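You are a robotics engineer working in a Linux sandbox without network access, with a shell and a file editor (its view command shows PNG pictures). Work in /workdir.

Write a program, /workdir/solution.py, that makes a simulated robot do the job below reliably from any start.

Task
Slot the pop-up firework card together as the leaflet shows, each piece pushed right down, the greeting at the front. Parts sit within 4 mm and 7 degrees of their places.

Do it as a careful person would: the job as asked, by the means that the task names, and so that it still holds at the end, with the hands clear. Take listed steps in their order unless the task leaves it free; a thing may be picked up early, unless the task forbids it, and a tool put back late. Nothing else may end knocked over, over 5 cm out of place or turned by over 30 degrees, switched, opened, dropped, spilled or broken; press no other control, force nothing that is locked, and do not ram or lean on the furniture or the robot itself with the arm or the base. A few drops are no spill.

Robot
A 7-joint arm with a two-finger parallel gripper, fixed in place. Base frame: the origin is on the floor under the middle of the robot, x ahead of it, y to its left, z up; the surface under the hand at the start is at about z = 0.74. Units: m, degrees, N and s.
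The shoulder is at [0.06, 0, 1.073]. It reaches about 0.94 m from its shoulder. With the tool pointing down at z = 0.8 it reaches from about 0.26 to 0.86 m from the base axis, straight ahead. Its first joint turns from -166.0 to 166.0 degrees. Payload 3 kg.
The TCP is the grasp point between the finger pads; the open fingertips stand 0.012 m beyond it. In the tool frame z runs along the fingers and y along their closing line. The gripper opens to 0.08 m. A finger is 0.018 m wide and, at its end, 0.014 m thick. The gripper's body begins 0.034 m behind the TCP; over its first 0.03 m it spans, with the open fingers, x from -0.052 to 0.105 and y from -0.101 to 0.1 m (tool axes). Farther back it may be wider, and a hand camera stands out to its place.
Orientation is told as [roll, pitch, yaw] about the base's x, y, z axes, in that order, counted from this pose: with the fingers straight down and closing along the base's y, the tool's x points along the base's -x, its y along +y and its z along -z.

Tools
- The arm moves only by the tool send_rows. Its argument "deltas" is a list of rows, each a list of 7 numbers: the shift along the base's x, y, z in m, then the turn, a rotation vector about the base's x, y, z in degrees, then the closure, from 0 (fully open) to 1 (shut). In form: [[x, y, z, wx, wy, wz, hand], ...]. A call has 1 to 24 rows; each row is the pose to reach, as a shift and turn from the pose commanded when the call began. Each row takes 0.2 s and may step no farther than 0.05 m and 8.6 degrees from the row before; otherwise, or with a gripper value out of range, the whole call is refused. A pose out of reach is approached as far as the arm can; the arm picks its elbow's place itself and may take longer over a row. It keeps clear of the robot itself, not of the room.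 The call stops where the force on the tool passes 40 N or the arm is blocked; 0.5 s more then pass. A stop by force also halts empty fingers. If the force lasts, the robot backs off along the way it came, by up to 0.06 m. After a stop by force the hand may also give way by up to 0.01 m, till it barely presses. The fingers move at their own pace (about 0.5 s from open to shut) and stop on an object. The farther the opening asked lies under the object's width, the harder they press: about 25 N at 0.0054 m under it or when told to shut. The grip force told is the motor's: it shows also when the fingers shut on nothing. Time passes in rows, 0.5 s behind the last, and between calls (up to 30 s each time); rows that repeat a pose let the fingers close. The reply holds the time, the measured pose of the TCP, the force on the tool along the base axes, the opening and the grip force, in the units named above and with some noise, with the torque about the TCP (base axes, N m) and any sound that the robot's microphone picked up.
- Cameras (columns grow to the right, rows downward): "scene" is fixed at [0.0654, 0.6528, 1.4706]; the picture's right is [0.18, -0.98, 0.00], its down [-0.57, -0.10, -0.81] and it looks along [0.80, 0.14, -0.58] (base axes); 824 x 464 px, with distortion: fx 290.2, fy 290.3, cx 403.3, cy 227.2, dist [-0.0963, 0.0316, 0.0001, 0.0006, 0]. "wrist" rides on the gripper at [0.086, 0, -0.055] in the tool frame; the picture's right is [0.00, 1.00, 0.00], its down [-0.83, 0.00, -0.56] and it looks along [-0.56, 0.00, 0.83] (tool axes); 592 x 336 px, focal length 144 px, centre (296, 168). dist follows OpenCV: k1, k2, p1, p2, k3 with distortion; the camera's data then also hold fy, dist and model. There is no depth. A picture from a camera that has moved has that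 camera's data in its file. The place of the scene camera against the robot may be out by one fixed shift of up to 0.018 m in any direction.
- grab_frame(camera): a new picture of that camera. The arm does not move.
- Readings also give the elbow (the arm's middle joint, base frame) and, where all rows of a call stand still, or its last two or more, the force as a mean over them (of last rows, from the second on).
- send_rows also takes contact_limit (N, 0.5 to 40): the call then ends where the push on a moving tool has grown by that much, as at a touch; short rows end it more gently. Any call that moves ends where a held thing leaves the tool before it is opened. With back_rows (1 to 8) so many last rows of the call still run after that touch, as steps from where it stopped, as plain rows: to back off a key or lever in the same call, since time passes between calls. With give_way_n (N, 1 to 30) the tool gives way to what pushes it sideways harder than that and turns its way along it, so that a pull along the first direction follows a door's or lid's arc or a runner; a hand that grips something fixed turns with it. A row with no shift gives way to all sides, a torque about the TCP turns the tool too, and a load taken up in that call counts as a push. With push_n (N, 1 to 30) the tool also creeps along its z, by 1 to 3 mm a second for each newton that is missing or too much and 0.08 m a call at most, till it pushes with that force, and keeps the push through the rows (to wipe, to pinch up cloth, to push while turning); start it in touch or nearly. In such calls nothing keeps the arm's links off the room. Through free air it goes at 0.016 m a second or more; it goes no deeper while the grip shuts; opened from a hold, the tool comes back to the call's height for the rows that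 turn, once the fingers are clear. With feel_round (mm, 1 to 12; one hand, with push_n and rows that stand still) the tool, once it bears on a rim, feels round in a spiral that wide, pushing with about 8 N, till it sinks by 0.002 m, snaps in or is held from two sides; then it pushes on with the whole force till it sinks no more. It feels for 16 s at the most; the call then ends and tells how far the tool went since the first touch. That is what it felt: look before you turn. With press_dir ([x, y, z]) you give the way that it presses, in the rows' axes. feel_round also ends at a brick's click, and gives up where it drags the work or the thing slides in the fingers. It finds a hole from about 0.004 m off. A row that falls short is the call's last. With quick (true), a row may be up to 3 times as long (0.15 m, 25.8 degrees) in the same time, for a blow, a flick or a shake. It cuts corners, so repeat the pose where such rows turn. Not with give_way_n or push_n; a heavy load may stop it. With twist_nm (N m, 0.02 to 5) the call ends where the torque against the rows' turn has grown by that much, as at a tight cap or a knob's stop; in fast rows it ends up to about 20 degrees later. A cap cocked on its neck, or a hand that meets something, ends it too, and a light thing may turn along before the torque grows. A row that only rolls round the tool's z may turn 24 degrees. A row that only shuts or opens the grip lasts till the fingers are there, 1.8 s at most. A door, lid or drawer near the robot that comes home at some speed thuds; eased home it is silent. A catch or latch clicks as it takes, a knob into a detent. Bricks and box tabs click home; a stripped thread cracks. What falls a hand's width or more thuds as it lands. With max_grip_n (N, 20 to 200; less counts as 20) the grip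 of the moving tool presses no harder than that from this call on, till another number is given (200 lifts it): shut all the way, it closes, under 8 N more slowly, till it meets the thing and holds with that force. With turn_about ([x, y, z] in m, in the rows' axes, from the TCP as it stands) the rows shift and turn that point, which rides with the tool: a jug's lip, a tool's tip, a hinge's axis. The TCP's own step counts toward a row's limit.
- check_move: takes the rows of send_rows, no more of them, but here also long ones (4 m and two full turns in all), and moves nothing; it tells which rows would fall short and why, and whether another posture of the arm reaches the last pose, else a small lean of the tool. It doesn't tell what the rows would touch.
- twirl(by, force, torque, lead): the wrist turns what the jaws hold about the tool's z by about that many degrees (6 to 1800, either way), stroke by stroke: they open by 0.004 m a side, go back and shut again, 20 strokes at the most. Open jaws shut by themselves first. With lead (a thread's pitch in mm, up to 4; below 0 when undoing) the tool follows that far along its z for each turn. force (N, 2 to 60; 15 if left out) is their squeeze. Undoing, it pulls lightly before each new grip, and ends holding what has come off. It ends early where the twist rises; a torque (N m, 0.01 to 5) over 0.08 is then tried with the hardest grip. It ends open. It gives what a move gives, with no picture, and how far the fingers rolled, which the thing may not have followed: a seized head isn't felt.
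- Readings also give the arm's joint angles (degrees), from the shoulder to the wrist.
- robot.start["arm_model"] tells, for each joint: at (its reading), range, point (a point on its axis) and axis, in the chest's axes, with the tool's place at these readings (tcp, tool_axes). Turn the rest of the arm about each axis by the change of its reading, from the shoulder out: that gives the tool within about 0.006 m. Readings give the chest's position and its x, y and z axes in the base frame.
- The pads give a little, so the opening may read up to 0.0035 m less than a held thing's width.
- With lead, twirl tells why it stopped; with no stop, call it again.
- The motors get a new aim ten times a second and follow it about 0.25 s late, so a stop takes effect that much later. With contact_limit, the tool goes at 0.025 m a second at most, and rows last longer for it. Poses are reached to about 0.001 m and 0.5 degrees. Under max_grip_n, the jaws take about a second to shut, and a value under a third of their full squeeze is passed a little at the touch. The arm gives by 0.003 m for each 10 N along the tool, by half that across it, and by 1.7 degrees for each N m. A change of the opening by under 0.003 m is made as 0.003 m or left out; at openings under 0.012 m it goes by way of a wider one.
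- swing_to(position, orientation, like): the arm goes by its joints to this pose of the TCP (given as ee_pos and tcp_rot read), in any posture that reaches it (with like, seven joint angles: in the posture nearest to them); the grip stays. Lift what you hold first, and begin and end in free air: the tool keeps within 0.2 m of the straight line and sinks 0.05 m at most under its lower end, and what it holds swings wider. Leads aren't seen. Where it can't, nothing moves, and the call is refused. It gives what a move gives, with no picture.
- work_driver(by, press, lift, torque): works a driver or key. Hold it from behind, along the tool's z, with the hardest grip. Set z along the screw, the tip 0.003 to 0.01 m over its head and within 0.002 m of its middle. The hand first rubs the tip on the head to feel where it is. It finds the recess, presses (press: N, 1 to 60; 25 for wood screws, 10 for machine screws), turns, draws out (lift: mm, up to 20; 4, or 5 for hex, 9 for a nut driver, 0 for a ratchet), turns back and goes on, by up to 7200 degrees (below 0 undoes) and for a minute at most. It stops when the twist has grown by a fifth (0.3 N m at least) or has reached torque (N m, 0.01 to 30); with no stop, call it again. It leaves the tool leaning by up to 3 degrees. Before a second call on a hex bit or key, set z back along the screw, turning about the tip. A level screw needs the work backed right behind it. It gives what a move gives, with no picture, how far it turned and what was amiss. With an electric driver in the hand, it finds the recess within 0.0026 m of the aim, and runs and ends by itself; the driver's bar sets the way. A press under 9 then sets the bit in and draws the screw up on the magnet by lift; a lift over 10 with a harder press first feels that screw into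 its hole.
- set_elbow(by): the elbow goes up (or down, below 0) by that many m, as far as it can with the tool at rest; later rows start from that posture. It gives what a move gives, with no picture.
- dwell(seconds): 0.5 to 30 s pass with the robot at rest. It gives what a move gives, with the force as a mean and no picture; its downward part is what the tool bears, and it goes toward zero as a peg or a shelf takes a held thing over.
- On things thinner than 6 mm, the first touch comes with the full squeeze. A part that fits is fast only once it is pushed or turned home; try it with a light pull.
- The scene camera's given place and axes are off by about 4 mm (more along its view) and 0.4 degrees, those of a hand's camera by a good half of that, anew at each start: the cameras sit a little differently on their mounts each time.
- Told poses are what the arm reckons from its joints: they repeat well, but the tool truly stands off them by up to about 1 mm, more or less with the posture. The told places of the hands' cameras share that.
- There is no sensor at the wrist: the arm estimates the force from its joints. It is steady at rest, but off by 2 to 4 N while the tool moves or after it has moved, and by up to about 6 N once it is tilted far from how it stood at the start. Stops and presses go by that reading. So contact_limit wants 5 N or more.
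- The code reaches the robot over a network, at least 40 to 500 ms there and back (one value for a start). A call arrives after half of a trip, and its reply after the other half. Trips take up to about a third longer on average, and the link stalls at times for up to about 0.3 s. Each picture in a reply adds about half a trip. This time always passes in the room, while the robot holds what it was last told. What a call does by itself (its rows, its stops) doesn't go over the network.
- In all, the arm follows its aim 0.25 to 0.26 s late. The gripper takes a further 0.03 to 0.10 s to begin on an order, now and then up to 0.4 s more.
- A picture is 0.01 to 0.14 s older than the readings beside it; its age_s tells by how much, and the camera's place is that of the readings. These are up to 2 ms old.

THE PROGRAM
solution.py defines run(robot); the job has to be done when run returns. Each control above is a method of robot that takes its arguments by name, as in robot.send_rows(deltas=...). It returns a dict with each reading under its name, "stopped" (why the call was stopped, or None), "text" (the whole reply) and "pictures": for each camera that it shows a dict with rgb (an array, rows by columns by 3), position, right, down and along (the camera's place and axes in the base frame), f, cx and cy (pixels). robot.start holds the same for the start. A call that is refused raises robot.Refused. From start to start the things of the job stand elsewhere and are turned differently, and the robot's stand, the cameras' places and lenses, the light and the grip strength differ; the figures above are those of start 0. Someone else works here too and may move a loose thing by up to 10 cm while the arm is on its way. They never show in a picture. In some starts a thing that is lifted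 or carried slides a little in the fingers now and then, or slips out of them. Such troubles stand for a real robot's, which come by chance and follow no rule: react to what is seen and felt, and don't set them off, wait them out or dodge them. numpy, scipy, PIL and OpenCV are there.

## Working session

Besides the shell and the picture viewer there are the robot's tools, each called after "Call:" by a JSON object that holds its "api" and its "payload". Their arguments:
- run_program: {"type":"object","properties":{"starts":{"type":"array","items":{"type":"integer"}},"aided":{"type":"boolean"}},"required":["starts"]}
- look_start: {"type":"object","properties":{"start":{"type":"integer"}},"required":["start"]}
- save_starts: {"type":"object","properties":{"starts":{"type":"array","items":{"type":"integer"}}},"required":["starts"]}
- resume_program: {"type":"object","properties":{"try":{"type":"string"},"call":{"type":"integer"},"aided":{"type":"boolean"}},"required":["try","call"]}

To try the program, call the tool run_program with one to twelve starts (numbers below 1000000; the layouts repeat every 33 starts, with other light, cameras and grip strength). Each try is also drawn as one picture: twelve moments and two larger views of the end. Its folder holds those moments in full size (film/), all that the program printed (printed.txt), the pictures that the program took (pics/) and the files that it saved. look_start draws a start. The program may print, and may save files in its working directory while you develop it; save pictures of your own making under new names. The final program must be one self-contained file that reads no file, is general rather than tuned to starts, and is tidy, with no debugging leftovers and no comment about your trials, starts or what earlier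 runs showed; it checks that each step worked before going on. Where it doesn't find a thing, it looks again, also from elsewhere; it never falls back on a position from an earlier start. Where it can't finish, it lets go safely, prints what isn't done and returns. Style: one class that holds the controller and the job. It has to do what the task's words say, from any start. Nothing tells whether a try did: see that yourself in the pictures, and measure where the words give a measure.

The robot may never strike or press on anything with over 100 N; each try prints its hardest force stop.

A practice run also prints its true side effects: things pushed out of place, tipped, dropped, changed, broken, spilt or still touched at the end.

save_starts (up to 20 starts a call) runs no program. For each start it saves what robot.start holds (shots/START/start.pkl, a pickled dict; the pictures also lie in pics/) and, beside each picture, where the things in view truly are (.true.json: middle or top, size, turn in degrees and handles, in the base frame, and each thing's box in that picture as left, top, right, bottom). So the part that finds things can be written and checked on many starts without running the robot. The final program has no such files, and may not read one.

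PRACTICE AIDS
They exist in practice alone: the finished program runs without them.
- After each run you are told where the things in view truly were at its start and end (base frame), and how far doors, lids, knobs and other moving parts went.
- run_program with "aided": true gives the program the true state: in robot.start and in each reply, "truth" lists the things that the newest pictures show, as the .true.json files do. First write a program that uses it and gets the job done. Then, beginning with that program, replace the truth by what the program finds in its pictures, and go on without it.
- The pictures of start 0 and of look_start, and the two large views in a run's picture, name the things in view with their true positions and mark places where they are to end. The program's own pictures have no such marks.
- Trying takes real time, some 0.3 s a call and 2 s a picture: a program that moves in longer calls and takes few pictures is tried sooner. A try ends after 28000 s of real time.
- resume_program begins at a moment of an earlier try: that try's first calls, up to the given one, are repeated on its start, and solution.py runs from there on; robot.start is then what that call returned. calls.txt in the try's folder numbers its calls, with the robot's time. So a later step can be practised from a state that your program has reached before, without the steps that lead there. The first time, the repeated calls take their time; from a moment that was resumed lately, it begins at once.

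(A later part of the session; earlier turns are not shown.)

```bash
cd /workdir && sed -n 860,1260p core.py; cat dev.py; cat tmp/stress.py; cat mk.py; cat tmp/sl.sh; cat tmp/e12.py
```

```text
            view = self.look()
            if not self.track(self.base, view):
                continue
            trust, aside = tries.pop(0)
            forward, up, pitch = trust * find_slide(view, self.mount, self.tcp, self.angles, piece, first_foot)
            foot = turned((0, pitch, 0)).apply(first_foot) + [forward + aside * MM, 0, up]
            if self.insert(piece, foot, pitch):
                self.held, piece.placed, piece.lost = None, True, None
                self.fingers(13 * MM)
                self.nudge(0.025 * UP, 5)
                return
            self.nudge(0.03 * UP, 6)
        raise RuntimeError(f"the {piece.name} does not go into its slots")

    def insert(self, piece, foot, pitch):
        """Lines the foot up on the way down, then goes on without corrections, which would only shake it."""
        def miss():
            joint = foot + turned((0, pitch, 0)).apply(JOINT)
            return to_world(self.base.pose, piece.slot + JOINT) - self.tcp - turned(self.angles).apply(joint)

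        self.go(*self.hand_pose(piece, foot, pitch, 40 * MM, piece.lean))
        for _ in range(6):
            if not self.nudge(np.r_[0.5 * miss()[:2], -3 * MM], contact_limit=6):
                return False
        if not self.nudge((miss()[2] + 2 * MM) * UP, 12, contact_limit=6):
            return False
        pressed = self.touch()
        seated = pressed > 0 and miss()[2] > -4 * MM
        self.nudge((pressed + 0.6 * MM) * UP, 2)
        return seated

    def touch(self):
        """Feels its way down until the hand lags behind its aim, and gives that lag, or 0 where nothing is met."""
        start = self.tcp[2]
        for i in range(1, 19):
            self.nudge(-0.6 * MM * UP)
            pressed = self.tcp[2] - (start - 0.6 * MM * i)
            if pressed > 1.6 * MM:
                return pressed
        return 0.0

    # Standing leaning pieces up

    def inspect(self):
        """For each piece that stands out of the card, how well its top shows and how far off it is."""
        self.fingers(WIDE)
        views = [self.look_at(self.base.pose, self.base.pose[2] + 90 + turn, back, height)
                 for turn, back, height in ((-35, 0.075, 0.95), (35, 0.075, 0.95), (0, 0.06, 0.95))]
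        self.track(self.base, views[-1])
        return [(piece, *find_top(views, self.mount, self.base.pose, piece.slot, piece)) for piece in self.pieces[3:]]

    def guide(self, piece, off, goal):
        """Sets the fingers loosely round the top of a piece and leads it forward or back, to a new offset."""
        def pose(y, up=0.0):
            point = to_world(self.base.pose, piece.slot + [off[0], y, piece.height - 3 * MM + up])
            return point + turned(angles).apply(9 * MM * UP), angles

        lean = np.interp(piece.height, [0.09, 0.116, 0.138], [22, 15, 0])
        angles, width = (-lean, 0, self.base.pose[2] + 180), (3 + 0.115 * lean) * MM
        start = 1.1 * off[1] - 0.02 * MM * lean * max(off[1] / MM, 0)
        self.fingers(width + 6 * MM)
        self.travel(*pose(start - 0.6 * MM * lean, 45 * MM))
        self.go(*pose(start, 10 * MM), step=5 * MM)
        if self.move(*pose(start), step=2 * MM, contact_limit=6) and self.move(*pose(goal), step=0.6 * MM, contact_limit=6):
            self.fingers(self.opening if goal else width + 2 * MM)
        self.nudge(10 * MM * UP, 10)
        self.go(*pose(goal - 0.6 * MM * lean, 45 * MM), step=0.01)

    def push_upright(self, piece, off):
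        """Pushes a cut-out that leans sideways upright, with a fingertip's corner on the rim of its head.

        The hand leans away from the rows behind. The corner rises as the head does, or it would wedge it down.
        """
        def pose(aside, up=0.0):
            depth = 4.5 * MM + 0.25 * (aside - 12.5 * MM) - up
            corner = to_world(self.base.pose, piece.slot + [side * aside, off[1], piece.height - depth])
            return corner - turned(angles).apply([0, side * 54 * MM, -12 * MM]), angles

        side, start = np.sign(off[0]), abs(off[0]) + 16.5 * MM
        angles = np.array([-28 * side, np.interp(piece.height, [0.09, 0.116], [-38, -22]), self.base.pose[2] + 90])
        self.fingers(WIDE)
        self.travel(*pose(start, 30 * MM))
        self.go(*pose(start, 10 * MM), step=5 * MM)
        if self.move(*pose(start), step=2 * MM, contact_limit=6):
            self.move(*pose(12.5 * MM), step=0.6 * MM, contact_limit=6)
        self.move(*pose(16 * MM, 10 * MM), step=1.5 * MM)

    def tidy(self):
        """Straightens what leans too far in the play of its slots, and checks the finished card.

        A cut-out rests best leaning forward against its strut: there friction keeps it from tipping sideways.
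        """
        for _ in range(12):
            tops = self.inspect()
            missing = [piece.name for piece, score, _ in tops if score < 0.3]
            if missing:
                raise RuntimeError(f"the {missing[0]} does not show in its place")
            back = tops[-1][2]
            askew = [(piece, off) for piece, _, off in tops[3:-1] if abs(off[0]) > 3.2 * MM or off[1] > 0.075 * piece.height - 2 * MM * (piece.height > 0.1)]
            if back[1] < -4 * MM or (back[1] > 4 * MM and not askew):
                self.guide(self.backdrop, back, 0)
            elif askew:
                piece, off = min(askew, key=lambda top: (top[0].height, np.sign(top[1][0]) * top[0].slot[0]))
                if abs(off[0]) > 3.2 * MM and abs(off[1]) > 3 * MM:
                    self.push_upright(piece, off)
                else:
                    self.guide(piece, off, -0.087 * piece.height - 1.5 * MM)
            else:
                return
        raise RuntimeError("some pieces still lean in their slots")

    # Picking up a fallen piece

    def blocks(self):
        """The boxes that the hand has to keep clear of."""
        blocks = [(thing.pose, corners) for thing in (self.base, self.board, self.rack) for corners in thing.boxes]
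        for piece in self.pieces:
            if piece.lost is None:
                pose, place = self.where(piece)
                half = np.abs(heading(piece.turn)) * piece.width / 2 + np.abs(heading(piece.turn + 90)) * 5 * MM
                blocks.append((pose, place + np.array([-half, half + (piece.height + 2 * MM) * UP])))
        return blocks

    def twins(self, piece, sign):
        """The outlines of the pieces in their places that show the same sign as this one."""
        return [to_world(pose, place + turned((0, 0, other.turn)).apply(mark.contour[:, 0]))
                for other in self.pieces for pose, place in [self.where(other)] for mark in other.signs
                if other.lost is None and other.name.split()[1:] == piece.name.split()[1:] and mark.upright == sign.upright]

    def seek(self, piece):
        """Looks for a fallen piece from all sides; gives the place of its foot and its rotation, or None."""
        centres = [piece.lost, to_world(piece.holder.pose, [0, -0.1, 0]), self.base.pose, piece.holder.pose]
        height = 0.99 if piece is self.backdrop else 0.925
        self.fingers(20 * MM)
        for _ in range(6):
            centre = centres.pop(0)
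            views = [self.look_at(centre, self.azimuth(centre) + turn, 0.07, height) for turn in (-60, 10, 80, 150)]
            finds = [(score * (1.3 if sign.upright else 1), foot, turn) for sign in piece.signs
                     for score, foot, turn in [find_loose(views, self.mount, sign, centre, self.twins(piece, sign))]]
            score, foot, turn = max(finds, key=lambda find: find[0])
            middle = foot + turn.apply(piece.height / 2 * UP)
            if score > 0.3 and np.linalg.norm(middle[:2] - centre[:2]) < 0.06:
                piece.lost = middle
                return self.settled(piece, foot, turn)
            centres = [middle] * int(score > 0.25) + centres + [centre]
        return None

    def settled(self, piece, foot, turn):
        """The pose of a piece that lies about level, set flat on what is under it."""
        along = turn.apply(UP)
        if abs(turn.apply([0, 1, 0])[2]) < 0.99 or abs(along[2]) > 0.07 + 0.1 * (piece.height < 0.03):
            return foot, turn
        flat = turned((90, 0, 90 + np.degrees(np.arctan2(along[1], along[0]))))
        place = foot + piece.height / 2 * (along - flat.apply(UP))
        rise = sunk(place + flat.apply(piece.contour[:, 0]), self.blocks()) + 1.5 * MM
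        return (place + rise * UP, flat) if abs(rise) < 5.5 * MM else (foot, turn)

    def grips(self, piece, foot, turn):
        """The grips on a fallen piece that keep clear of everything, first those that bring it nearest to upright."""
        blocks, found = self.blocks(), []
        for (rank, (x, z, axis, width)), side, most in itertools.product(enumerate(piece.holds), (1, -1), (0, 12, 25)):
            line, spot = side * turn.as_matrix()[:, axis], foot + turn.apply([x, 0, z]) * MM
            slope, yaw = np.degrees(np.arcsin(line[2])), np.degrees(np.arctan2(line[1], line[0])) - 90
            roll = np.clip(slope, -most, most)
            if abs(slope - roll) > (12 if axis == 2 else 32) or abs(slope) < most - 8 or not -95 < self.wrist_turn(spot, yaw) < 185:
                continue
            righted = Rotation.from_rotvec((axis == 1) * (roll - slope) * heading(yaw), degrees=True) * turn
            base, up = spot - righted.apply([x, 0, z]) * MM, righted.apply(UP)
            if axis == 2:
                base, up = base + piece.height / 2 * up, np.sign(righted.apply([0, 1, 0])[2]) * righted.apply([0, 1, 0])
            spot = spot - width / 2 * MM * np.sin(np.radians(abs(slope - roll))) * UP
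            hand, frame = hand_points(width), turned((roll, 0, yaw))
            level = np.clip(-in_hand(spot, frame, base, up)[1], -20, 40)
            for pitch, shift in itertools.product([level, *range(-20, 41, 10)], np.array([-2.5, 0, -6.5, 3, 6.5]) * MM):
                axes = frame * turned((0, pitch, 0))
                tcp = spot - axes.apply([shift, 0, -4 * MM])
                tcp += max(sunk(tcp + axes.apply(hand), blocks), 0) * UP
                local = axes.inv().apply(np.vstack([spot, foot + turn.apply(piece.contour[:, 0])]) - tcp)
                bite = min(local[0, 2] + 12 * MM, 6 * MM)
                if bite < -0.5 * MM or abs(local[0, 0]) > 7.5 * MM or local[:, 2].max() > BODY - 3 * MM:
                    continue
                held, upright = in_hand(tcp, axes, base, up)
                point, angles = self.stand_pose(held, upright)
                ready = axis == 1 and abs(upright) < 1 and held[2] < piece.depth - piece.height + 3 * MM
                stands = -22 < upright < 75 and sunk(point + turned(angles).apply(hand), blocks) < -3 * MM
                merit = (20 * ready + 10 * (stands and axis != 2) + bite / MM - 0.5 * rank - 0.02 * abs(pitch)
                         - 0.05 * abs(slope - roll) - 100 * abs(shift + 2.5 * MM * ready))
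                found.append(Record(merit=merit, tcp=tcp, angles=axes.as_euler("xyz", degrees=True), width=width * MM, axis=axis,
                                    base=base, up=up, ready=ready, stands=stands, side=side))
        return sorted(found, key=lambda grip: -grip.merit)

    def recover(self, piece):
        """Works a fallen piece step by step into a pose in which it can be taken upright by its faces.

        Gives the place of its foot in the hand's frame, or None where the hand can't get at it.
        """
        missed = 0
        for _ in range(14):
            pose = self.seek(piece)
            if pose is None:
                return None
            if self.raise_strut(piece, *pose):
                continue
            grips = self.grips(piece, *pose) if missed < 2 else []
            grip = next((grip for grip in grips[:120:4] if self.reaches(grip.tcp, grip.angles)), None)
            if grip is None:
                missed = 0
                if not self.drag(piece, *pose) and grips == []:
                    return None
                continue
            missed = 0 if self.pick(piece, grip) else missed + 1
            if self.held:
                foot, pitch = in_hand(self.tcp, turned(self.angles), grip.base, grip.up)
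                self.move(self.tcp + 0.03 * turned(self.angles).apply(UP) * grip.ready + 0.03 * UP * (not grip.ready), self.angles, step=5 * MM)
                if grip.ready:
                    return foot
                if grip.axis == 2:
                    self.lay_on_rail(piece, foot, pitch, -grip.side)
                else:
                    self.set_down(piece, foot, pitch, grip.stands)
            self.let_go(grip.width + 12 * MM)
        return None

    def pick(self, piece, grip):
        """Feels its way into a grip on a fallen piece and closes the fingers, gently where they meet its edges."""
        self.fingers(grip.width + 12 * MM)
        out = turned(grip.angles).apply(UP) if grip.axis == 1 and abs(grip.angles[0]) > 5 else UP
        self.travel(grip.tcp + 0.03 * out, grip.angles)
        self.move(grip.tcp + 6 * MM * out, grip.angles, step=5 * MM, contact_limit=6)
        self.move(grip.tcp - 2 * MM * out * (not grip.ready), grip.angles, step=1 * MM, contact_limit=6)
        self.opening = 0
        self.send([np.zeros(6)] * 6, max_grip_n=200 if grip.ready else 20)
        if 1.5 * MM < self.state["finger_gap"] < grip.width + 3 * MM:
            self.held = piece
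        return self.held is not None

    def feel_down(self, point, angles, height=CLEAR):
        """Goes to a point where the hand or what it holds should touch down, and ends just in touch."""
        self.travel(point + 0.03 * UP, angles, height)
        self.move(point + 6 * MM * UP, angles, step=5 * MM, contact_limit=6)
        self.move(point + 2.5 * MM * UP, angles, step=1 * MM, contact_limit=6)
        self.nudge(self.touch() * UP)

    def drag(self, piece, foot, turn):
        """Sets the shut fingertips on a lying piece that can't be gripped, and draws it to where there is more room."""
        blocks, hand, contour = self.blocks(), hand_points(0), foot + turn.apply(piece.contour[:, 0])
        spots = [foot + turn.apply([x, 0, z]) * MM for x, z, axis, width in piece.holds if axis != 1 and width > 20]
        normal = turn.apply([0, 1, 0])
        if not spots or abs(normal[2]) < 0.5 or distance(self.base.pose, self.base.boxes[0], piece.lost) < 0:
            return False
        shifts = []
        for way, length in itertools.product(range(0, 360, 10), np.arange(20, 121, 20) * MM):
            shift = length * heading(way)
            if self.on_table(piece.lost + shift) > -20 * MM and self.radius(piece.lost + shift) < REACH - 0.03 and all(
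                    sunk(contour + t * shift, blocks) < max(sunk(contour, blocks), 0) + 3 * MM for t in np.linspace(0, 1, 8)[1:]):
                rooms = [min(distance(pose, corners, spot + shift) - 70 * MM * (corners[1, 2] > 45 * MM) for pose, corners in blocks)
                         for spot in spots]
< truncated lines 258-284 >
...    point = to_world(self.board.pose, LAY) - contour[np.argmax(piece.contour[:, 0, 2])] + heading(self.board.pose[2] - 90) * HEAD
            point += sunk(point + np.vstack([contour - 1.5 * MM * UP, turned(angles).apply(hand_points(3))]), []) * UP
        self.feel_down(point, angles, 1.0)
        piece.lost = self.tcp

    def lay_on_rail(self, piece, middle, pitch, side):
        """Lays a strut, held flat with its top to this side, with just that top on an empty rail; let go, it leans there."""
        angles = np.array([0, pitch, self.rack.pose[2] + 90])
        piece.lost = to_world(self.rack.pose, np.array([-60 - 15 * side, -40, 24.5]) * MM)
        point = piece.lost - turned(angles).apply(middle)
        self.feel_down(point + max(sunk(point + turned(angles).apply(hand_points(28)), self.blocks()), 0) * UP, angles)

    def raise_strut(self, piece, foot, turn):
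        """Where a strut leans with its top on a rail, pushes its foot against that rail, which stands it up."""
        low, top = (to_local(self.rack.pose, foot + turn.apply(z * UP)) / MM for z in (0, piece.height))
        side, rail = np.sign(top[0] - low[0]), np.clip(60 * round(top[0] / 60), -60, 60)
        if piece.turn != 90 or top[2] - low[2] < 7 or abs(top[0] - low[0]) < 14 or abs(top[0] - rail) > 12 or abs(low[1] + 40) > 60:
            return False
        start = min(abs(low[0] - rail) + 14, 42)
        self.fingers(0)
        self.feel_down(to_world(self.rack.pose, np.array([rail - side * start, low[1], 21]) * MM), (0, 0, self.rack.pose[2] + 180))
        self.nudge(0.6 * MM * UP)
        for length in (start - 19.5, -3):
            self.nudge(side * length * MM * heading(self.rack.pose[2]), 16, contact_limit=8)
        self.let_go(0)
        return True

    def let_go(self, opening):
        """Opens the fingers and draws them back, up and upright."""
        self.held, self.opening = None, opening
        self.send([np.zeros(6)] * 4, max_grip_n=200)
        self.move(self.tcp + turned(self.angles).apply(0.04 * UP), self.angles, step=0.01)
        self.rise(CLEAR)
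        self.go(self.tcp, [0, 0, self.angles[2]])

    # The job

    def install(self, piece):
        for _ in range(4):
            try:
                foot = self.take(piece) if piece.lost is None else self.recover(piece)
                if foot is not None:
                    if piece.lost is None:
                        self.bring(piece)
                    self.put(piece, foot)
                return
            except LookupError as trouble:
                print(f"Trouble: {trouble}.")

    def build(self):
        self.survey()
        self.read_colours()
        self.hull = ConvexHull(np.vstack([outline(t, t.pose) for t in (self.base, self.board, self.rack)])[:, :2]).equations
        homes = [(holder, holder.pose.copy()) for holder in (self.board, self.rack)]
        self.face_front()
        for step in (self.pieces[i:i + 3] for i in range(0, 13, 3)):
            for piece in step * 2:
                if not piece.placed:
                    self.install(piece)
            if not all(piece.placed for piece in step):
                raise RuntimeError("a fallen piece could not be picked up")
        for holder, home in homes:
            if np.linalg.norm(holder.pose[:2] - home[:2]) > 25 * MM:
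                self.shift(holder, lambda: home)
        self.tidy()

    def run(self):
        try:
            self.build()
        except (RuntimeError, self.robot.Refused) as trouble:
            print(f"Not finished: {trouble}.")


def run(robot):
    CardBuilder(robot).run()


# ---- development logging ----
import pickle, time, traceback
np.set_printoptions(suppress=True, linewidth=200, precision=3)
_Core = CardBuilder
import builtins
def print(*a):
    line = ' '.join(str(x) for x in a); open('log.txt', 'a').write(line + '\n')
    if line.startswith(('Not', 'FINAL', 'HEADS', 'Trace', '!', 'Trouble')): builtins.print(line)
_fs = find_slide
def find_slide(*a):
    r = _fs(*a); print('   slide', (np.array(r[:3]) * [1e3, 1e3, 1]).round(2), *r[3:]); return r
_fl = find_loose; LAST = [0]
def find_loose(*a):
    r = _fl(*a); LAST.append(r[0]); print('   loose', r[0], r[1]); return r
class CardBuilder(_Core):
    quiet = ''; n = 0; tag = 'survey'; truth = None; calls = 0
    def send(self, rows, **k):
        self.calls += 1
        try: r = super().send(rows, **k)
        except LookupError: print('! slip at call', self.calls + self.n, self.tag, (to_local(self.board.pose, self.tcp) * 1e3).round()); raise
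        self.trace.append((self.tag, rows[-1], self.state['ee_pos'], self.state['tcp_rot'], self.state['wrist_force'], self.state['finger_gap'], self.state['clock']))
        if not r: print('   STOP', self.state['stopped'][:70], self.tcp, self.state['wrist_force'])
        if 'sound' in self.state or 'heard' in self.state['text']: print('   SOUND', [l for l in self.state['text'].split('\n') if 'sound' in l or 'heard' in l])
        return r
    def look(self):
        o = self.robot.grab_frame(camera='wrist'); p = dict(o['pictures']['wrist'])
        self.truth = o.get('truth')
        p.update(ee=self.state['ee_pos'], rot=self.state['tcp_rot'], gap=self.state['finger_gap'], truth=self.truth, tag=self.tag, mount=self.mount,
                 poses=[t.pose for t in (self.base, self.board, self.rack)], held=self.held and self.held.name, foot=getattr(self, 'lastfoot', None))
        pickle.dump(p, open('v%03d.pkl' % self.n, 'wb')); self.n += 1
        return make_view(p, p['gap'])
    def err(self, thing):
        for t in self.truth or []:
            if t['name'].endswith(thing.name): return ((thing.pose - [*t['centre'][:2], t['yaw']]) * [1e3, 1e3, 0]).round(1)[:2], float(round(wrap(thing.pose[2] - t['yaw']), 1))
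    def track(self, thing, view, *a):
        old = thing.pose.copy(); sh = fit(thing, thing.pose, [view], self.mount)[2]
        r = super().track(thing, view, *a)
        print('  track v%03d' % (self.n - 1), thing.name, r, '%.2f' % sh, ((thing.pose - old) * [1e3, 1e3, 1]).round(2), self.err(thing) or ''); return r
    def locate(self, thing, *a):
        r = super().locate(thing, *a); print(' locate', thing.name, r, thing.pose, r and self.err(thing)); return r
    def calibrate(self):
        r = super().calibrate(); print(' mount', self.mount * [1e3, 1e3, 1e3, 1, 1, 1]); return r
    def greeting(self, s):
        r = super().greeting(s); print(' greeting', s, round(r, 3)); return r
    def slide(self, thing, spot, turn, opening, goal, lift):
        print(' slide', thing.name, thing.pose, '->', goal, spot, turn); self.tag = 'slide'; return super().slide(thing, spot, turn, opening, goal, lift)
    def card(self):
        if not self.truth: return ''
        o = {}; st = []; bd = ''
        for t in self.truth:
            x, y, z = to_local(self.base.pose, t['centre']) * 1e3
            if abs(x) > 70 or abs(y) > 70 or z > 110: continue
            if 'firework' in t['name']:
                c = round(x / 40); r = ['short', 'medium', 'tall'].index(t['name'].split()[0]); o[r, c] = (x - 40 * c, y + 39 - 26 * r, t['tilt'])
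            if 'strut' in t['name']: st.append((round(x), round(y), t['tilt']))
            if 'backd' in t['name']: bd = 'bd %+.0f,%+.0f/%d' % (x, y - 39, t['tilt'])
        return ' '.join('%d,%d/%d' % s for s in sorted(st)) + ' | ' + ' '.join('%+.0f,%+.0f/%d' % o[k] for k in sorted(o)) + ' ' + bd
    def take(self, piece):
        self.tag = 'take ' + piece.name; self.save(piece)
        print(piece.name, 'clock', self.state['clock'], 'call', self.calls + self.n)
        self.lastfoot = super().take(piece); print('   foot', self.lastfoot * 1e3); return self.lastfoot
    def save(self, piece):
        pickle.dump(dict(mount=self.mount, poses=[t.pose for t in (self.base, self.board, self.rack)], homes=[p.home for p in self.pieces], placed=[p.placed for p in self.pieces], hull=self.hull, opening=self.opening, call=self.calls + self.n), open('state%02d.pk' % self.pieces.index(piece) if False else 'state%02d.pk' % [p.name for p in self.pieces].index(piece.name), 'wb'))
    def insert(self, piece, foot, pitch, *a):
        self.tag = 'insert ' + piece.name; r = super().insert(piece, foot, pitch, *a)
        p, ang = self.hand_pose(piece, foot, pitch, 0, piece.lean)
        print('   insert', r, 'off', ((to_local(self.base.pose, self.tcp) - to_local(self.base.pose, p)) * 1e3).round(1), wrap(self.angles - ang).round(1), self.state['wrist_force']); return r
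    def put(self, piece, *a):
        self.tag = 'put ' + piece.name; r = super().put(piece, *a)
        if self.truth: self.tag = 'after'; self.look(); print('   CARD', self.card())
        return r
    def nearest(self, piece, c):
        ts = [t for t in self.truth or [] if (piece.name.split()[0] + ' fire' if 'cut' in piece.name else piece.name.split()[-1][:5]) in t['name']]
        return min(ts, key=lambda t: np.linalg.norm(np.array(t['centre']) - c), default=None)
    def seek(self, piece):
        self.tag = 'seek ' + piece.name; r = super().seek(piece)
        if r is None: print('! seek v%d' % (self.n - 1), 'NOT FOUND', [(to_local(self.base.pose, t['centre']) * 1e3).round() for t in [self.nearest(piece, piece.lost)] if t]); return r
        foot, turn = r; c = foot + turn.apply(piece.height / 2 * UP); x, y, z = turn.as_matrix().T
        t = self.nearest(piece, c)
        print('! seek v%d c%d' % (self.n - 1, self.calls + self.n), '/'.join('%.2f' % x for x in LAST[-len(piece.signs):]), (to_local(self.base.pose, c) * 1e3).round(), 'yaw %d roll %d tilt %d' % (wrap(np.degrees(np.arctan2(x[1], x[0])) - self.base.pose[2], 180), np.degrees(np.arcsin(x[2])), np.degrees(np.arccos(z[2]))),
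              *(['err', ((c - t['centre']) * 1e3).round(), t['tilt']] if t else [])); return r
    def reaches(self, *a):
        self.calls += 1; return super().reaches(*a)
    def pick(self, piece, g):
        self.tag = 'grip'; r = super().pick(piece, g)
        print('!  grip w%d rp %d,%d%s%s' % (g.width * 1e3, *g.angles[:2], ' ready' * bool(g.ready), ' stands' * bool(g.stands)), 'ok' if r else 'MISSED %.1f' % (self.state['finger_gap'] * 1e3)); return r
    def drag(self, piece, *a):
        self.tag = 'drag'; c = piece.lost; r = super().drag(piece, *a); print('!  drag', r, ((to_local(self.base.pose, piece.lost) - to_local(self.base.pose, c)) * 1e3).round()); return r
    def raise_strut(self, *a):
        self.tag = 'raise'; r = super().raise_strut(*a)
        if r: print('!  raise')
        return r
    def inspect(self):
        self.tag = 'inspect'; r = super().inspect(); print(self.quiet + 'HEADS', ' '.join('%.2f(%+.1f,%+.1f)' % (s, *(d[:2] * 1e3)) for _, s, d in r)); print(self.quiet + 'FINAL', self.card()); return r
    def guide(self, piece, off, goal):
        self.tag = 'guide'; self.acts.append('g%d' % (self.pieces.index(piece) - 3)); print(' guide', piece.name, off * 1e3); super().guide(piece, off, goal)
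    def push_upright(self, piece, off):
        self.tag = 'push'; self.acts.append('p%d' % (self.pieces.index(piece) - 3)); print(' push', piece.name, off * 1e3); super().push_upright(piece, off)
    def tidy(self):
        self.quiet = ' '; self.acts = []
        try: super().tidy()
        finally: print('FINAL', self.card(), '[' + ' '.join(self.acts) + ']')
    def run(self):
        self.trace = []
        try: super().run()
        except Exception: print(traceback.format_exc())
        pickle.dump(self.trace, open('trace.pk', 'wb')); print('cpu', time.process_time())

_Dev = CardBuilder
_print = print
def print(*a): open('log.txt', 'a').write(' '.join(str(x) for x in a) + '\n')
class CardBuilder(_Dev):
    fuse = None
    def send(self, rows, **k):
        if self.held and self.fuse is not None and self.held.lost is None and not self.tag.startswith('insert'):
            if self.fuse < len(rows):
                n, self.fuse = self.fuse, None
                rows = [[*map(float, r), 1.0 if i < n else 0.9] for i, r in enumerate(list(rows)[:n + 3])]
                self.state = self.robot.send_rows(deltas=rows); self.state = self.robot.send_rows(deltas=[[0, 0, 0, 0, 0, 0, 0.9]] * 2); self.calls += 2
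                piece, self.held = self.held, None; piece.lost = self.tcp; self.opening = 0.008
                print('! DROP', piece.name, 'call', self.calls + self.n, 'v', self.n, (to_local(self.base.pose, self.tcp) * 1e3).round())
                raise LookupError('dropped')
            self.fuse -= len(rows)
        return super().send(rows, **k)
    def take(self, piece):
        self.fuse = int(self.rng.integers(3, 28 if 'cut' in piece.name else 20)) if self.rng.random() < SHARE[piece.name.split()[-1]] else None
        return super().take(piece)
    def install(self, piece):
        if piece.placed: return
        try: super().install(piece)
        except (RuntimeError, self.robot.Refused) as e:
            print('! ERROR', e)
            if self.held: self.rise(1.0); self.travel(to_world(self.board.pose, [-150, 60, 200] * np.array(MM)), self.angles, 1.0); self.let_go(0.02)
        if not piece.placed:
            print('! FAILED', piece.name); piece.placed = True; piece.lost = piece.lost if piece.lost is not None else self.tcp
    def tidy(self): self.inspect()
    def run(self):
        self.rng = np.random.default_rng(int(abs(self.tcp[0] * 1e4)) + int(self.robot.start['pictures']['wrist']['rgb'].sum() % 1000)); super().run()
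SHARE = {'strut': 1, 'cut-out': 0.45, 'backdrop': 1}
"""mk.py rundir state exp.py : builds solution.py = core + dev + restored state + experiment"""
import sys, pickle, numpy as np
d, n, exp = sys.argv[1:4]
s = pickle.load(open('runs/%s/state%02d.pk' % (d, int(n)), 'rb'))
lit = repr({k: (np.array(v).tolist() if k != 'placed' else v) for k, v in s.items()})
open('solution.py', 'w').write(open('core.py').read() + open('dev.py').read() + '''
STATE = %s
_Dev = CardBuilder
class CardBuilder(_Dev):
    def restore(self):
        self.mount = np.array(STATE['mount']); self.hull = np.array(STATE['hull']); self.opening = STATE['opening']
        for t, p in zip((self.base, self.board, self.rack), STATE['poses']): t.pose = np.array(p)
        for p, h, q in zip(self.pieces, STATE['homes'], STATE['placed']): p.home, p.placed = np.array(h), q
    def things(self, word=''):
        return [t for t in self.truth or [] if word in t['name']]
''' % lit + open(exp).read())
print('state call', s['call'])
for d in "$@"; do echo "== $d"; grep -E "^(!|Not|Trace|FINAL)|insert False" runs/$d/log.txt | sed -E 's/ cut-out//; s/\.\]/]/; s/([0-9])\. /\1 /g; s/\[ +/[/g; s/ +/ /g; s/ merit.*//; s/insert False.*/insert False/' | uniq -c | sed -E 's/^ +1 //; s/^ +//' | cut -c1-130 | head -${N:-60}; done
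    def build(self):
        self.restore()
        for piece, c in zip(self.struts, ([0.655, 0.205, 0.741], [0.691, 0.163, 0.747], [0.614, 0.249, 0.754])): piece.lost = np.array(c)
        for piece in self.struts[:2]: self.install(piece); print('! placed', piece.placed)
```

```bash
cd /workdir && sed -n 1105,1146p core.py; ls runs | tail -30; cat tmp/ld.py
```

```text
        blocks, hand, contour = self.blocks(), hand_points(0), foot + turn.apply(piece.contour[:, 0])
        spots = [foot + turn.apply([x, 0, z]) * MM for x, z, axis, width in piece.holds if axis != 1 and width > 20]
        normal = turn.apply([0, 1, 0])
        if not spots or abs(normal[2]) < 0.5 or distance(self.base.pose, self.base.boxes[0], piece.lost) < 0:
            return False
        shifts = []
        for way, length in itertools.product(range(0, 360, 10), np.arange(20, 121, 20) * MM):
            shift = length * heading(way)
            if self.on_table(piece.lost + shift) > -20 * MM and self.radius(piece.lost + shift) < REACH - 0.03 and all(
                    sunk(contour + t * shift, blocks) < max(sunk(contour, blocks), 0) + 3 * MM for t in np.linspace(0, 1, 8)[1:]):
                rooms = [min(distance(pose, corners, spot + shift) - 70 * MM * (corners[1, 2] > 45 * MM) for pose, corners in blocks)
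                         for spot in spots]
                shifts.append((min(max(rooms), 40 * MM) - 0.1 * length, shift))
        for _, shift in sorted(shifts, key=lambda option: -option[0])[:12]:
            for pitch, spot, yaw in itertools.product((0, 15, -15), spots, turn.as_euler("xyz", degrees=True)[2] + np.arange(0, 360, 45)):
                angles, tips = (0, pitch, yaw), turned((0, pitch, yaw)).apply(hand)
                tcp = spot + 1.5 * MM * UP - tips[tips[:, 2] < tips[:, 2].min() + 0.1 * MM].mean(0)
                if -90 < self.wrist_turn(spot, yaw) < 180 and self.reaches(tcp, angles) if all(
                        sunk(tcp + t * shift + tips, blocks) < 0 for t in np.linspace(0, 1, 6)) else False:
                    self.fingers(0)
                    self.feel_down(tcp, angles)
                    self.nudge(shift, 20, push_n=6, press_dir=[0, 0, -1])
                    self.nudge(0.02 * UP, 4)
                    piece.lost = piece.lost + shift
                    self.let_go(20 * MM)
                    return True
        return False

    def stand_pose(self, foot, pitch):
        angles = np.array([0, pitch, self.board.pose[2] + 180])
        return to_world(self.board.pose, STAND) - turned(angles).apply(foot), angles

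    def set_down(self, piece, foot, pitch, upright):
        """Takes the held piece to the free place beside the board and lowers it until it touches the table."""
        point, angles = self.stand_pose(foot, pitch)
        if not upright:
            angles = np.array([0, np.clip(wrap(pitch - 90, 180), -20, 40), self.board.pose[2] + 90 * np.sign(pitch)])
            contour = turned(angles).apply(foot + turned((0, -pitch, 0)).apply(piece.contour[:, 0]))
            point = to_world(self.board.pose, LAY) - contour[np.argmax(piece.contour[:, 0, 2])] + heading(self.board.pose[2] - 90) * HEAD
            point += sunk(point + np.vstack([contour - 1.5 * MM * UP, turned(angles).apply(hand_points(3))]), []) * UP
        self.feel_down(point, angles, 1.0)
        piece.lost = self.tcp
028_start13
028_start15
028_start16
028_start17
028_start18
028_start5
028_start6
029_start17
030_start17
031_start17
032_start17
033_start17
034_start19
034_start20
034_start21
034_start22
034_start23
034_start24
034_start25
035_start24
036_start24
037_start24
038_start19
039_start19
040_start26
040_start27
040_start28
040_start29
041_start24
042_start19
import sys, pickle, numpy as np, cv2
sys.path.insert(0,'/workdir')
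import core
from core import *
np.set_printoptions(suppress=True, linewidth=200, precision=3)
def ld(run, n):
    import glob
    d = glob.glob('/workdir/runs/%03d_*' % run)[0]
    p = pickle.load(open('%s/v%03d.pkl' % (d, n), 'rb'))
    return p, make_view(p, p['gap'])
class R: 
    start = {'chest position':[0,0,1.073]}
def builder():
    return CardBuilder(R)
def tile(ims, cols, name='/workdir/tmp/m.png'):
    h=max(i.shape[0] for i in ims); w=max(i.shape[1] for i in ims)
    ims=[np.pad(i,((0,h-i.shape[0]),(0,w-i.shape[1]),(0,0))) for i in ims]
    while len(ims)%cols: ims.append(ims[0]*0)
    cv2.imwrite(name, np.vstack([np.hstack(ims[i:i+cols]) for i in range(0,len(ims),cols)])[...,::-1])
def big(p, s=3, box=None):
    im=cv2.resize(p['rgb'],None,fx=s,fy=s,interpolation=cv2.INTER_CUBIC); return im
def dots(im, px, s, col=(255,0,0), r=1):
    for u,v in np.asarray(px).reshape(-1,2):
        if abs(u)<5000 and abs(v)<5000: cv2.circle(im,(int(round((u+.5)*s-.5)),int(round((v+.5)*s-.5))),r,col,-1)
def lds(run, s, n):
    p = pickle.load(open('/workdir/runs/%03d_start%d/v%03d.pkl' % (run, s, n), 'rb'))
    return p, make_view(p, p['gap'])
def nviews(run, s):
    import glob
    return len(glob.glob('/workdir/runs/%03d_start%d/v*.pkl' % (run, s)))
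```

View /workdir/start0/pics/000_scene.png

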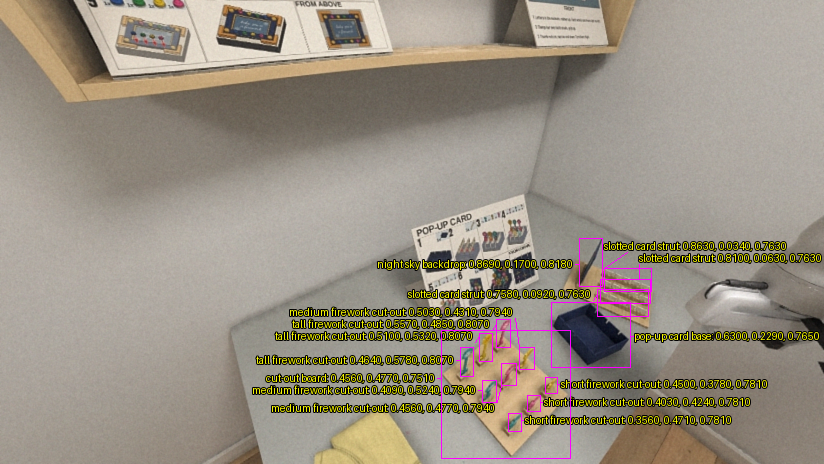

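```bash
cd /workdir && for d in runs/028_* runs/034_* runs/040_*; do echo "$d $(grep -E '^(FINAL|Not)' $d/log.txt | tr '\n' ' ' | cut -c1-220)"; done; echo; grep -E "HEADS|FINAL|guide|push" runs/034_start19/log.txt | cut -c1-200 | head -50
```

```text
runs/028_start11 Not finished: the middle strut fell and is nowhere to be seen. 
runs/028_start13 FINAL -39,-1/0 1,0/0 41,-1/0 | +0,-1/0 +0,-0/0 +0,-1/0 -0,-1/0 +1,-3/5 +1,+2/5 -1,-5/5 +0,-0/0 +1,-3/3 bd +0,-0/0 
runs/028_start15 Not finished: the middle strut fell and is nowhere to be seen. 
runs/028_start16 Not finished: the middle strut fell and is nowhere to be seen. 
runs/028_start17 FINAL -40,0/0 -1,0/0 39,0/0 | +0,-0/0 -3,+0/5 -1,+0/0 -1,-1/0 +3,-1/5 -0,-0/1 -5,-1/5 -6,-0/5 -0,+4/5 bd -1,-0/0 
runs/028_start18 FINAL -40,0/0 -1,1/0 40,0/0 | -1,+0/0 -0,+0/0 -1,+0/0 -1,-0/1 -4,+0/5 -4,-0/5 -1,-3/5 -4,-0/4 -5,+1/5 bd -1,-0/0 
runs/028_start5 FINAL -41,0/0 -1,-1/0 39,0/0 | -3,-0/4 -1,-0/0 -1,+0/0 +2,-1/5 -1,+0/1 -1,+0/0 -5,-0/5 +3,+0/5 +0,+4/5 bd -2,-1/0 
runs/028_start6 FINAL -40,0/0 1,0/0 40,0/0 | +1,-0/0 -0,-0/0 +0,-0/0 -0,+2/5 -3,-0/5 -3,-1/5 -5,-1/5 -5,+0/5 -4,+0/5 bd +1,+0/0 
runs/034_start19 FINAL -39,1/0 1,1/0 41,0/0 | +4,+1/5 +2,+0/0 +1,-0/0 +2,+3/5 +4,-2/5 +0,-2/5 +6,-3/7 +1,+0/0 +2,-4/5 bd +2,+1/0 [g9 p4 g7 p7 p6 g3 p3 g7 p7 p3 g4 g4] Not finished: some pieces still lean in their slots. 
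runs/034_start20 Not finished: the right strut fell and is nowhere to be seen. 
runs/034_start21 FINAL -40,0/0 0,0/0 40,0/0 | -0,-0/0 +1,+0/0 -0,-0/0 +1,-3/5 +0,-2/5 +1,+0/0 +1,-3/5 -0,-4/5 -0,-4/5 bd +1,+1/0 [p8 p7] 
runs/034_start22 FINAL -40,1/0 0,1/0 40,0/0 | -1,+1/0 -0,+1/0 -1,-0/0 -0,-2/5 +0,-2/5 -1,-2/5 +0,-3/5 -1,-3/5 +0,-3/5 bd -0,+1/0 [] 
runs/034_start23 Not finished: the nine cut-outs are not all to be seen on their board. 
runs/034_start24 Not finished: the medium teal cut-out does not go into its slots. 
runs/034_start25 Not finished: the left strut fell and is nowhere to be seen. 
runs/040_start26 FINAL -39,0/0 1,-1/0 41,0/0 | +1,+1/0 +1,-1/0 +0,-0/0 +1,+0/2 +0,-2/3 +2,-4/5 +2,+3/5 +1,-4/5 bd +2,-2/2 
runs/040_start27 
runs/040_start28 FINAL 4,-5/92 | -1,-8/68  
runs/040_start29 FINAL -39,-1/0 1,-1/0 41,-1/0 | +2,-1/0 +2,-0/0 +1,-1/0 +1,-4/5 +0,-3/5 +1,-4/5 +2,-5/5 +1,-4/5 +1,-5/5  

 HEADS 0.46(+0.6,+2.3) 0.44(+1.4,+2.4) 0.45(-0.4,+1.8) 0.65(+1.4,-5.5) 0.57(+2.9,-4.6) 0.57(-1.3,-5.3) 0.65(+0.5,-6.9) 0.62(-0.7,-1.0) 0.83(-0.7,-8.0) 0.72(+0.2,-5.7)
 FINAL -39,0/0 2,0/0 41,0/0 | +1,+1/0 +2,+1/0 +1,+0/0 +2,-2/5 +4,-2/6 +1,-3/5 +1,-3/5 +1,+0/0 +2,-4/5 bd +2,-2/2
 guide backdrop [ 0.181 -5.709  0.   ]
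 HEADS 0.48(-0.1,+2.5) 0.42(+0.9,+1.9) 0.47(+0.1,+1.0) 0.65(+1.7,-5.9) 0.56(+3.3,-4.5) 0.59(-0.9,-5.4) 0.64(+0.6,-7.2) 0.69(-0.3,-1.0) 0.81(-0.5,-8.7) 0.67(+0.6,-0.9)
 FINAL -39,0/0 2,0/0 41,0/0 | +2,+1/0 +2,+0/0 +1,-0/0 +2,-2/5 +4,-3/6 +1,-3/5 +1,-3/5 +1,-0/0 +2,-4/5 bd +1,-0/0
 push medium teal cut-out [ 3.339 -4.475  0.   ]
 HEADS 0.48(-0.9,+2.7) 0.42(+0.7,+1.9) 0.46(-0.1,+1.7) 0.65(+1.9,-6.1) 0.57(-0.8,-5.2) 0.48(-1.3,-5.1) 0.69(-0.4,-6.2) 0.72(-7.8,-0.5) 0.82(-0.5,-8.4) 0.67(+0.7,-0.6)
 FINAL -39,0/0 1,0/0 41,0/0 | +1,+1/0 +2,+0/0 +1,-0/0 +2,-2/5 +1,-2/5 +1,-3/5 +1,-3/5 -4,-0/5 +2,-4/5 bd +1,+0/0
 guide tall pink cut-out [-7.849 -0.502  0.   ]
 HEADS 0.48(+0.2,+2.0) 0.42(+0.0,+1.7) 0.45(-0.9,+1.1) 0.65(+1.4,-0.3) 0.61(-1.0,-4.9) 0.55(-1.1,-4.9) 0.65(-0.8,-6.8) 0.83(-7.6,-5.0) 0.83(-0.6,-8.3) 0.69(+0.2,-0.5)
 FINAL -39,0/0 1,0/0 41,0/0 | +1,+1/0 +1,+1/0 +0,+0/0 +1,+1/0 +2,-2/5 +1,-2/5 +1,-3/5 -3,-2/6 +1,-4/5 bd +1,+0/0
 push tall pink cut-out [-7.568 -5.047  0.   ]
 HEADS 0.44(+0.9,+2.0) 0.39(-0.1,+1.4) 0.45(-0.9,+1.4) 0.67(+1.6,-0.6) 0.52(+0.3,+0.8) 0.57(-1.4,-4.9) 0.68(+6.7,-7.3) 0.83(+0.2,-6.2) 0.82(-0.6,-8.5) 0.68(+0.5,-0.8)
 FINAL -39,0/0 2,0/0 41,0/0 | +2,+1/0 +2,+0/0 +1,-0/0 +1,+0/0 +2,+0/0 +1,-3/5 +5,-3/7 +2,-2/4 +2,-4/5 bd +1,-0/0
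 push tall teal cut-out [ 6.68  -7.297  0.   ]
 HEADS 0.48(+0.0,+2.4) 0.41(+2.1,+1.6) 0.44(-0.4,+0.8) 0.73(+5.9,+0.6) 0.59(+0.2,+0.7) 0.57(-1.4,-5.3) 0.67(+0.4,-7.2) 0.81(-6.6,-5.8) 0.81(-0.5,-8.3) 0.68(+0.3,-0.7)
 FINAL -39,0/0 2,0/0 41,0/0 | +1,+1/0 +2,+0/0 +1,-0/0 +5,+1/5 +2,+1/0 +1,-3/5 +1,-3/5 -1,-2/6 +2,-4/5 bd +1,+0/0
 guide medium yellow cut-out [5.888 0.583 0.   ]
 HEADS 0.46(-0.6,+3.0) 0.44(+2.7,+2.9) 0.49(-0.2,+2.0) 0.69(+6.2,-4.8) 0.47(+1.2,+1.2) 0.56(-1.1,-5.0) 0.66(+0.6,-6.5) 0.71(-6.0,-0.9) 0.82(-0.6,-8.3) 0.67(+0.2,-0.5)
 FINAL -39,0/0 2,0/0 41,0/0 | +1,+1/0 +2,+1/0 +1,+0/0 +5,-2/7 +2,+1/0 +1,-3/5 +1,-3/5 -2,+0/4 +2,-4/5 bd +1,+0/0
 push medium yellow cut-out [ 6.248 -4.821  0.   ]
 HEADS 0.46(+0.5,+1.8) 0.43(+1.8,+2.1) 0.45(-1.1,+0.9) 0.65(+0.3,-5.7) 0.51(+0.9,+1.0) 0.52(-1.2,-5.5) 0.67(+0.3,-6.6) 0.72(-6.2,-0.9) 0.82(-0.7,-8.4) 0.67(+0.2,-0.8)
 FINAL -39,0/0 2,0/0 41,0/0 | +1,+1/0 +2,+0/0 +1,-0/0 +1,-2/5 +2,+0/0 +1,-3/5 +1,-3/5 -2,-0/4 +2,-4/5 bd +1,-0/0
 guide tall pink cut-out [-6.205 -0.905  0.   ]
 HEADS 0.49(+1.0,+2.4) 0.44(+1.3,+2.1) 0.44(-1.3,+1.1) 0.65(+1.5,-5.6) 0.51(+0.8,+1.3) 0.56(-1.7,-5.3) 0.66(+0.1,-6.8) 0.83(-6.6,-5.6) 0.82(-0.4,-8.2) 0.67(+0.3,-0.5)
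 FINAL -39,0/0 2,0/0 41,0/0 | +1,+1/0 +2,+0/0 +1,-0/0 +1,-3/5 +2,+0/0 +1,-3/5 +1,-3/5 -1,-2/6 +2,-4/5 bd +1,+0/0
 push tall pink cut-out [-6.609 -5.57   0.   ]
 HEADS 0.46(+1.8,+2.3) 0.42(-0.3,+2.7) 0.48(-0.2,+1.9) 0.71(+6.0,+5.8) 0.61(+0.4,+1.3) 0.53(-1.4,-5.4) 0.65(+7.0,-7.1) 0.81(+0.4,-5.6) 0.81(-0.5,-8.5) 0.68(+0.7,-0.6)
 FINAL -39,0/0 2,0/0 41,0/0 | +3,+1/5 +2,+0/0 +1,-0/0 +4,+3/7 +2,+0/0 +1,-3/5 +5,-3/7 +2,-2/3 +2,-4/5 bd +1,+0/0
 push medium yellow cut-out [5.978 5.846 0.   ]
 HEADS 0.46(+3.1,+2.2) 0.42(+1.7,+2.2) 0.44(-1.0,+1.1) 0.71(+1.0,+5.6) 0.51(+5.6,+1.5) 0.60(-1.4,-5.6) 0.67(+7.1,-7.1) 0.80(+0.4,-5.6) 0.82(-0.5,-8.7) 0.67(+0.7,-0.8)
 FINAL -39,1/0 2,0/0 41,-1/0 | +4,+1/5 +2,-0/0 +1,-1/0 +2,+3/5 +5,+0/5 +1,-3/5 +6,-3/7 +2,-3/3 +1,-4/5 bd +2,+0/0
 guide medium teal cut-out [5.622 1.47  0.   ]
 HEADS 0.48(+2.7,+2.3) 0.43(+0.8,+2.6) 0.46(-0.6,+0.8) 0.70(+1.2,+5.6) 0.57(+3.4,-3.0) 0.62(-1.4,-5.3) 0.64(+7.8,-6.7) 0.69(+0.6,-1.1) 0.82(-0.8,-8.7) 0.67(+0.4,-0.7)
 FINAL -39,1/0 1,1/0 41,0/0 | +4,+1/5 +2,+0/0 +1,-0/0 +2,+3/5 +4,-2/5 +0,-2/5 +6,-3/7 +1,+0/0 +2,-4/5 bd +2,+1/0
 guide medium teal cut-out [ 3.393 -2.964  0.   ]
FINAL -39,1/0 1,1/0 41,0/0 | +4,+1/5 +2,+0/0 +1,-0/0 +2,+3/5 +4,-2/5 +0,-2/5 +6,-3/7 +1,+0/0 +2,-4/5 bd +2,+1/0 [g9 p4 g7 p7 p6 g3 p3 g7 p7 p3 g4 g4]
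```

```bash
cd /workdir && for d in 034_start19 034_start21 034_start22 034_start24 040_start26 040_start29; do echo $d; grep -E "CARD" runs/$d/log.txt | tail -7 | sed -E 's/.*\| //' | cut -c1-120; done
```

```text
034_start19
+2,+1/0 -0,+1/0 +1,+2/0 +2,-1/5 
+2,+2/0 +2,+2/0 +1,+1/0 +2,-1/5 +2,-2/5 
+2,+2/0 +3,+1/0 +1,+1/0 +2,-2/5 +2,-2/5 +1,-2/5 
+2,+1/0 +3,+1/0 +1,+1/0 +2,-2/5 +3,-2/5 +1,-2/5 +2,-3/5 
+2,+1/0 +2,+0/0 +1,+1/0 +2,-2/5 +3,-3/5 +1,-2/5 +1,-3/5 -3,-0/5 
+2,+1/0 +2,+0/0 +1,+1/0 +2,-2/5 +3,-3/5 +1,-3/5 +1,-3/5 -3,+0/5 +2,-4/5 
+2,+1/0 +2,+0/0 +1,+0/0 +2,-2/5 +4,-2/6 +2,-3/5 +2,-3/5 +1,+0/0 +2,-4/5 bd +2,-2/2
034_start21
-0,+0/0 +0,-0/0 +0,+1/0 +1,-3/5 
+0,+0/0 +0,-0/0 +0,+1/0 +1,-3/5 +0,-2/5 
-0,+0/0 +1,+1/0 -0,+1/0 -0,-2/5 +0,-2/5 -1,+1/0 
-0,-0/0 +1,+0/0 -1,+1/0 -0,-2/5 +0,-2/5 -1,+0/0 -1,-3/5 
-0,+1/0 +0,+1/0 -1,+1/0 -0,-2/5 +0,-3/5 -1,+0/0 -0,-3/5 +0,-3/5 
-0,+0/0 +0,+0/0 -2,+0/5 +0,-2/5 -1,-2/5 -3,+0/4 -0,-3/5 +0,-4/5 -0,-3/5 
-0,-0/0 +1,+0/0 -0,+0/0 +1,-3/5 +0,-2/5 -1,+0/2 +1,-3/5 -1,-4/5 -4,-3/7 bd -0,+0/0
034_start22
-1,+1/0 -0,+1/0 -0,+0/0 -1,-0/3 
+0,+1/0 -0,+2/0 -1,+1/0 -0,-1/3 -1,-2/5 
+0,+1/0 -0,+1/0 +0,+1/0 -0,-1/3 -1,-2/5 +0,-1/5 
-1,+0/0 -0,+1/0 +0,+1/0 -0,-1/4 -1,-2/5 -0,-2/5 +0,-4/5 
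-1,+0/0 -1,+1/0 -0,+1/0 -1,-2/5 +1,-2/5 -0,-2/5 -1,-3/5 -0,-3/5 
-0,+0/0 -1,+1/0 +0,+1/0 -1,-2/5 +1,-2/5 -0,-2/5 -0,-3/5 -0,-3/5 +1,-3/5 
-1,+2/0 -0,+1/0 -1,+1/0 -0,-1/5 +0,-1/5 -1,-1/5 +0,-2/5 -1,-2/5 +0,-2/5 bd -1,+2/0
034_start24
 
 
 
+0,+1/0 
+0,+1/0 -0,+1/0 
+1,+1/0 +0,+1/0 +0,+1/1 
+1,+1/0 +0,+1/0 +0,+2/0 +1,-1/5 
040_start26
+0,+0/0 +0,-0/0 
+0,+0/0 +1,+1/0 -0,-0/0 
+0,+1/0 +1,+0/0 -1,-1/0 +1,-2/5 
+0,+1/0 +1,+1/0 -0,+0/0 +1,-2/5 -0,-2/3 
-3,+0/5 +1,-0/0 -1,-0/0 +0,-3/5 -1,-2/3 +0,-4/5 
-3,+1/5 -0,+0/0 -1,-0/0 +1,-2/5 -1,-2/3 +1,-3/5 +0,-4/5 
-3,+1/5 -0,+1/0 -1,+0/0 +1,-2/5 -0,-1/3 +1,-2/5 +0,-3/5 -0,-3/5 
040_start29
+1,-1/0 +3,+0/0 +1,+0/1 
+1,+0/0 +1,-0/0 +1,-0/0 +2,-3/5 
+2,-0/0 +2,+1/0 +1,+0/0 +2,-3/5 +1,-2/5 
+2,-0/0 +2,+0/0 +1,+0/0 +2,-2/5 +1,-3/5 +1,-3/5 
+1,-1/0 +1,+0/0 +0,-0/0 +2,-3/5 +1,-3/5 +1,-3/5 +1,-3/5 
+1,+0/0 +1,-0/0 +1,+0/0 +1,-3/5 +0,-3/5 +1,-3/5 +2,-4/5 +1,-4/5 
+1,+0/0 +1,+1/0 +0,+0/0 +1,-3/5 -0,-2/5 +1,-3/5 +1,-4/5 +0,-3/5 +0,-4/5 
```

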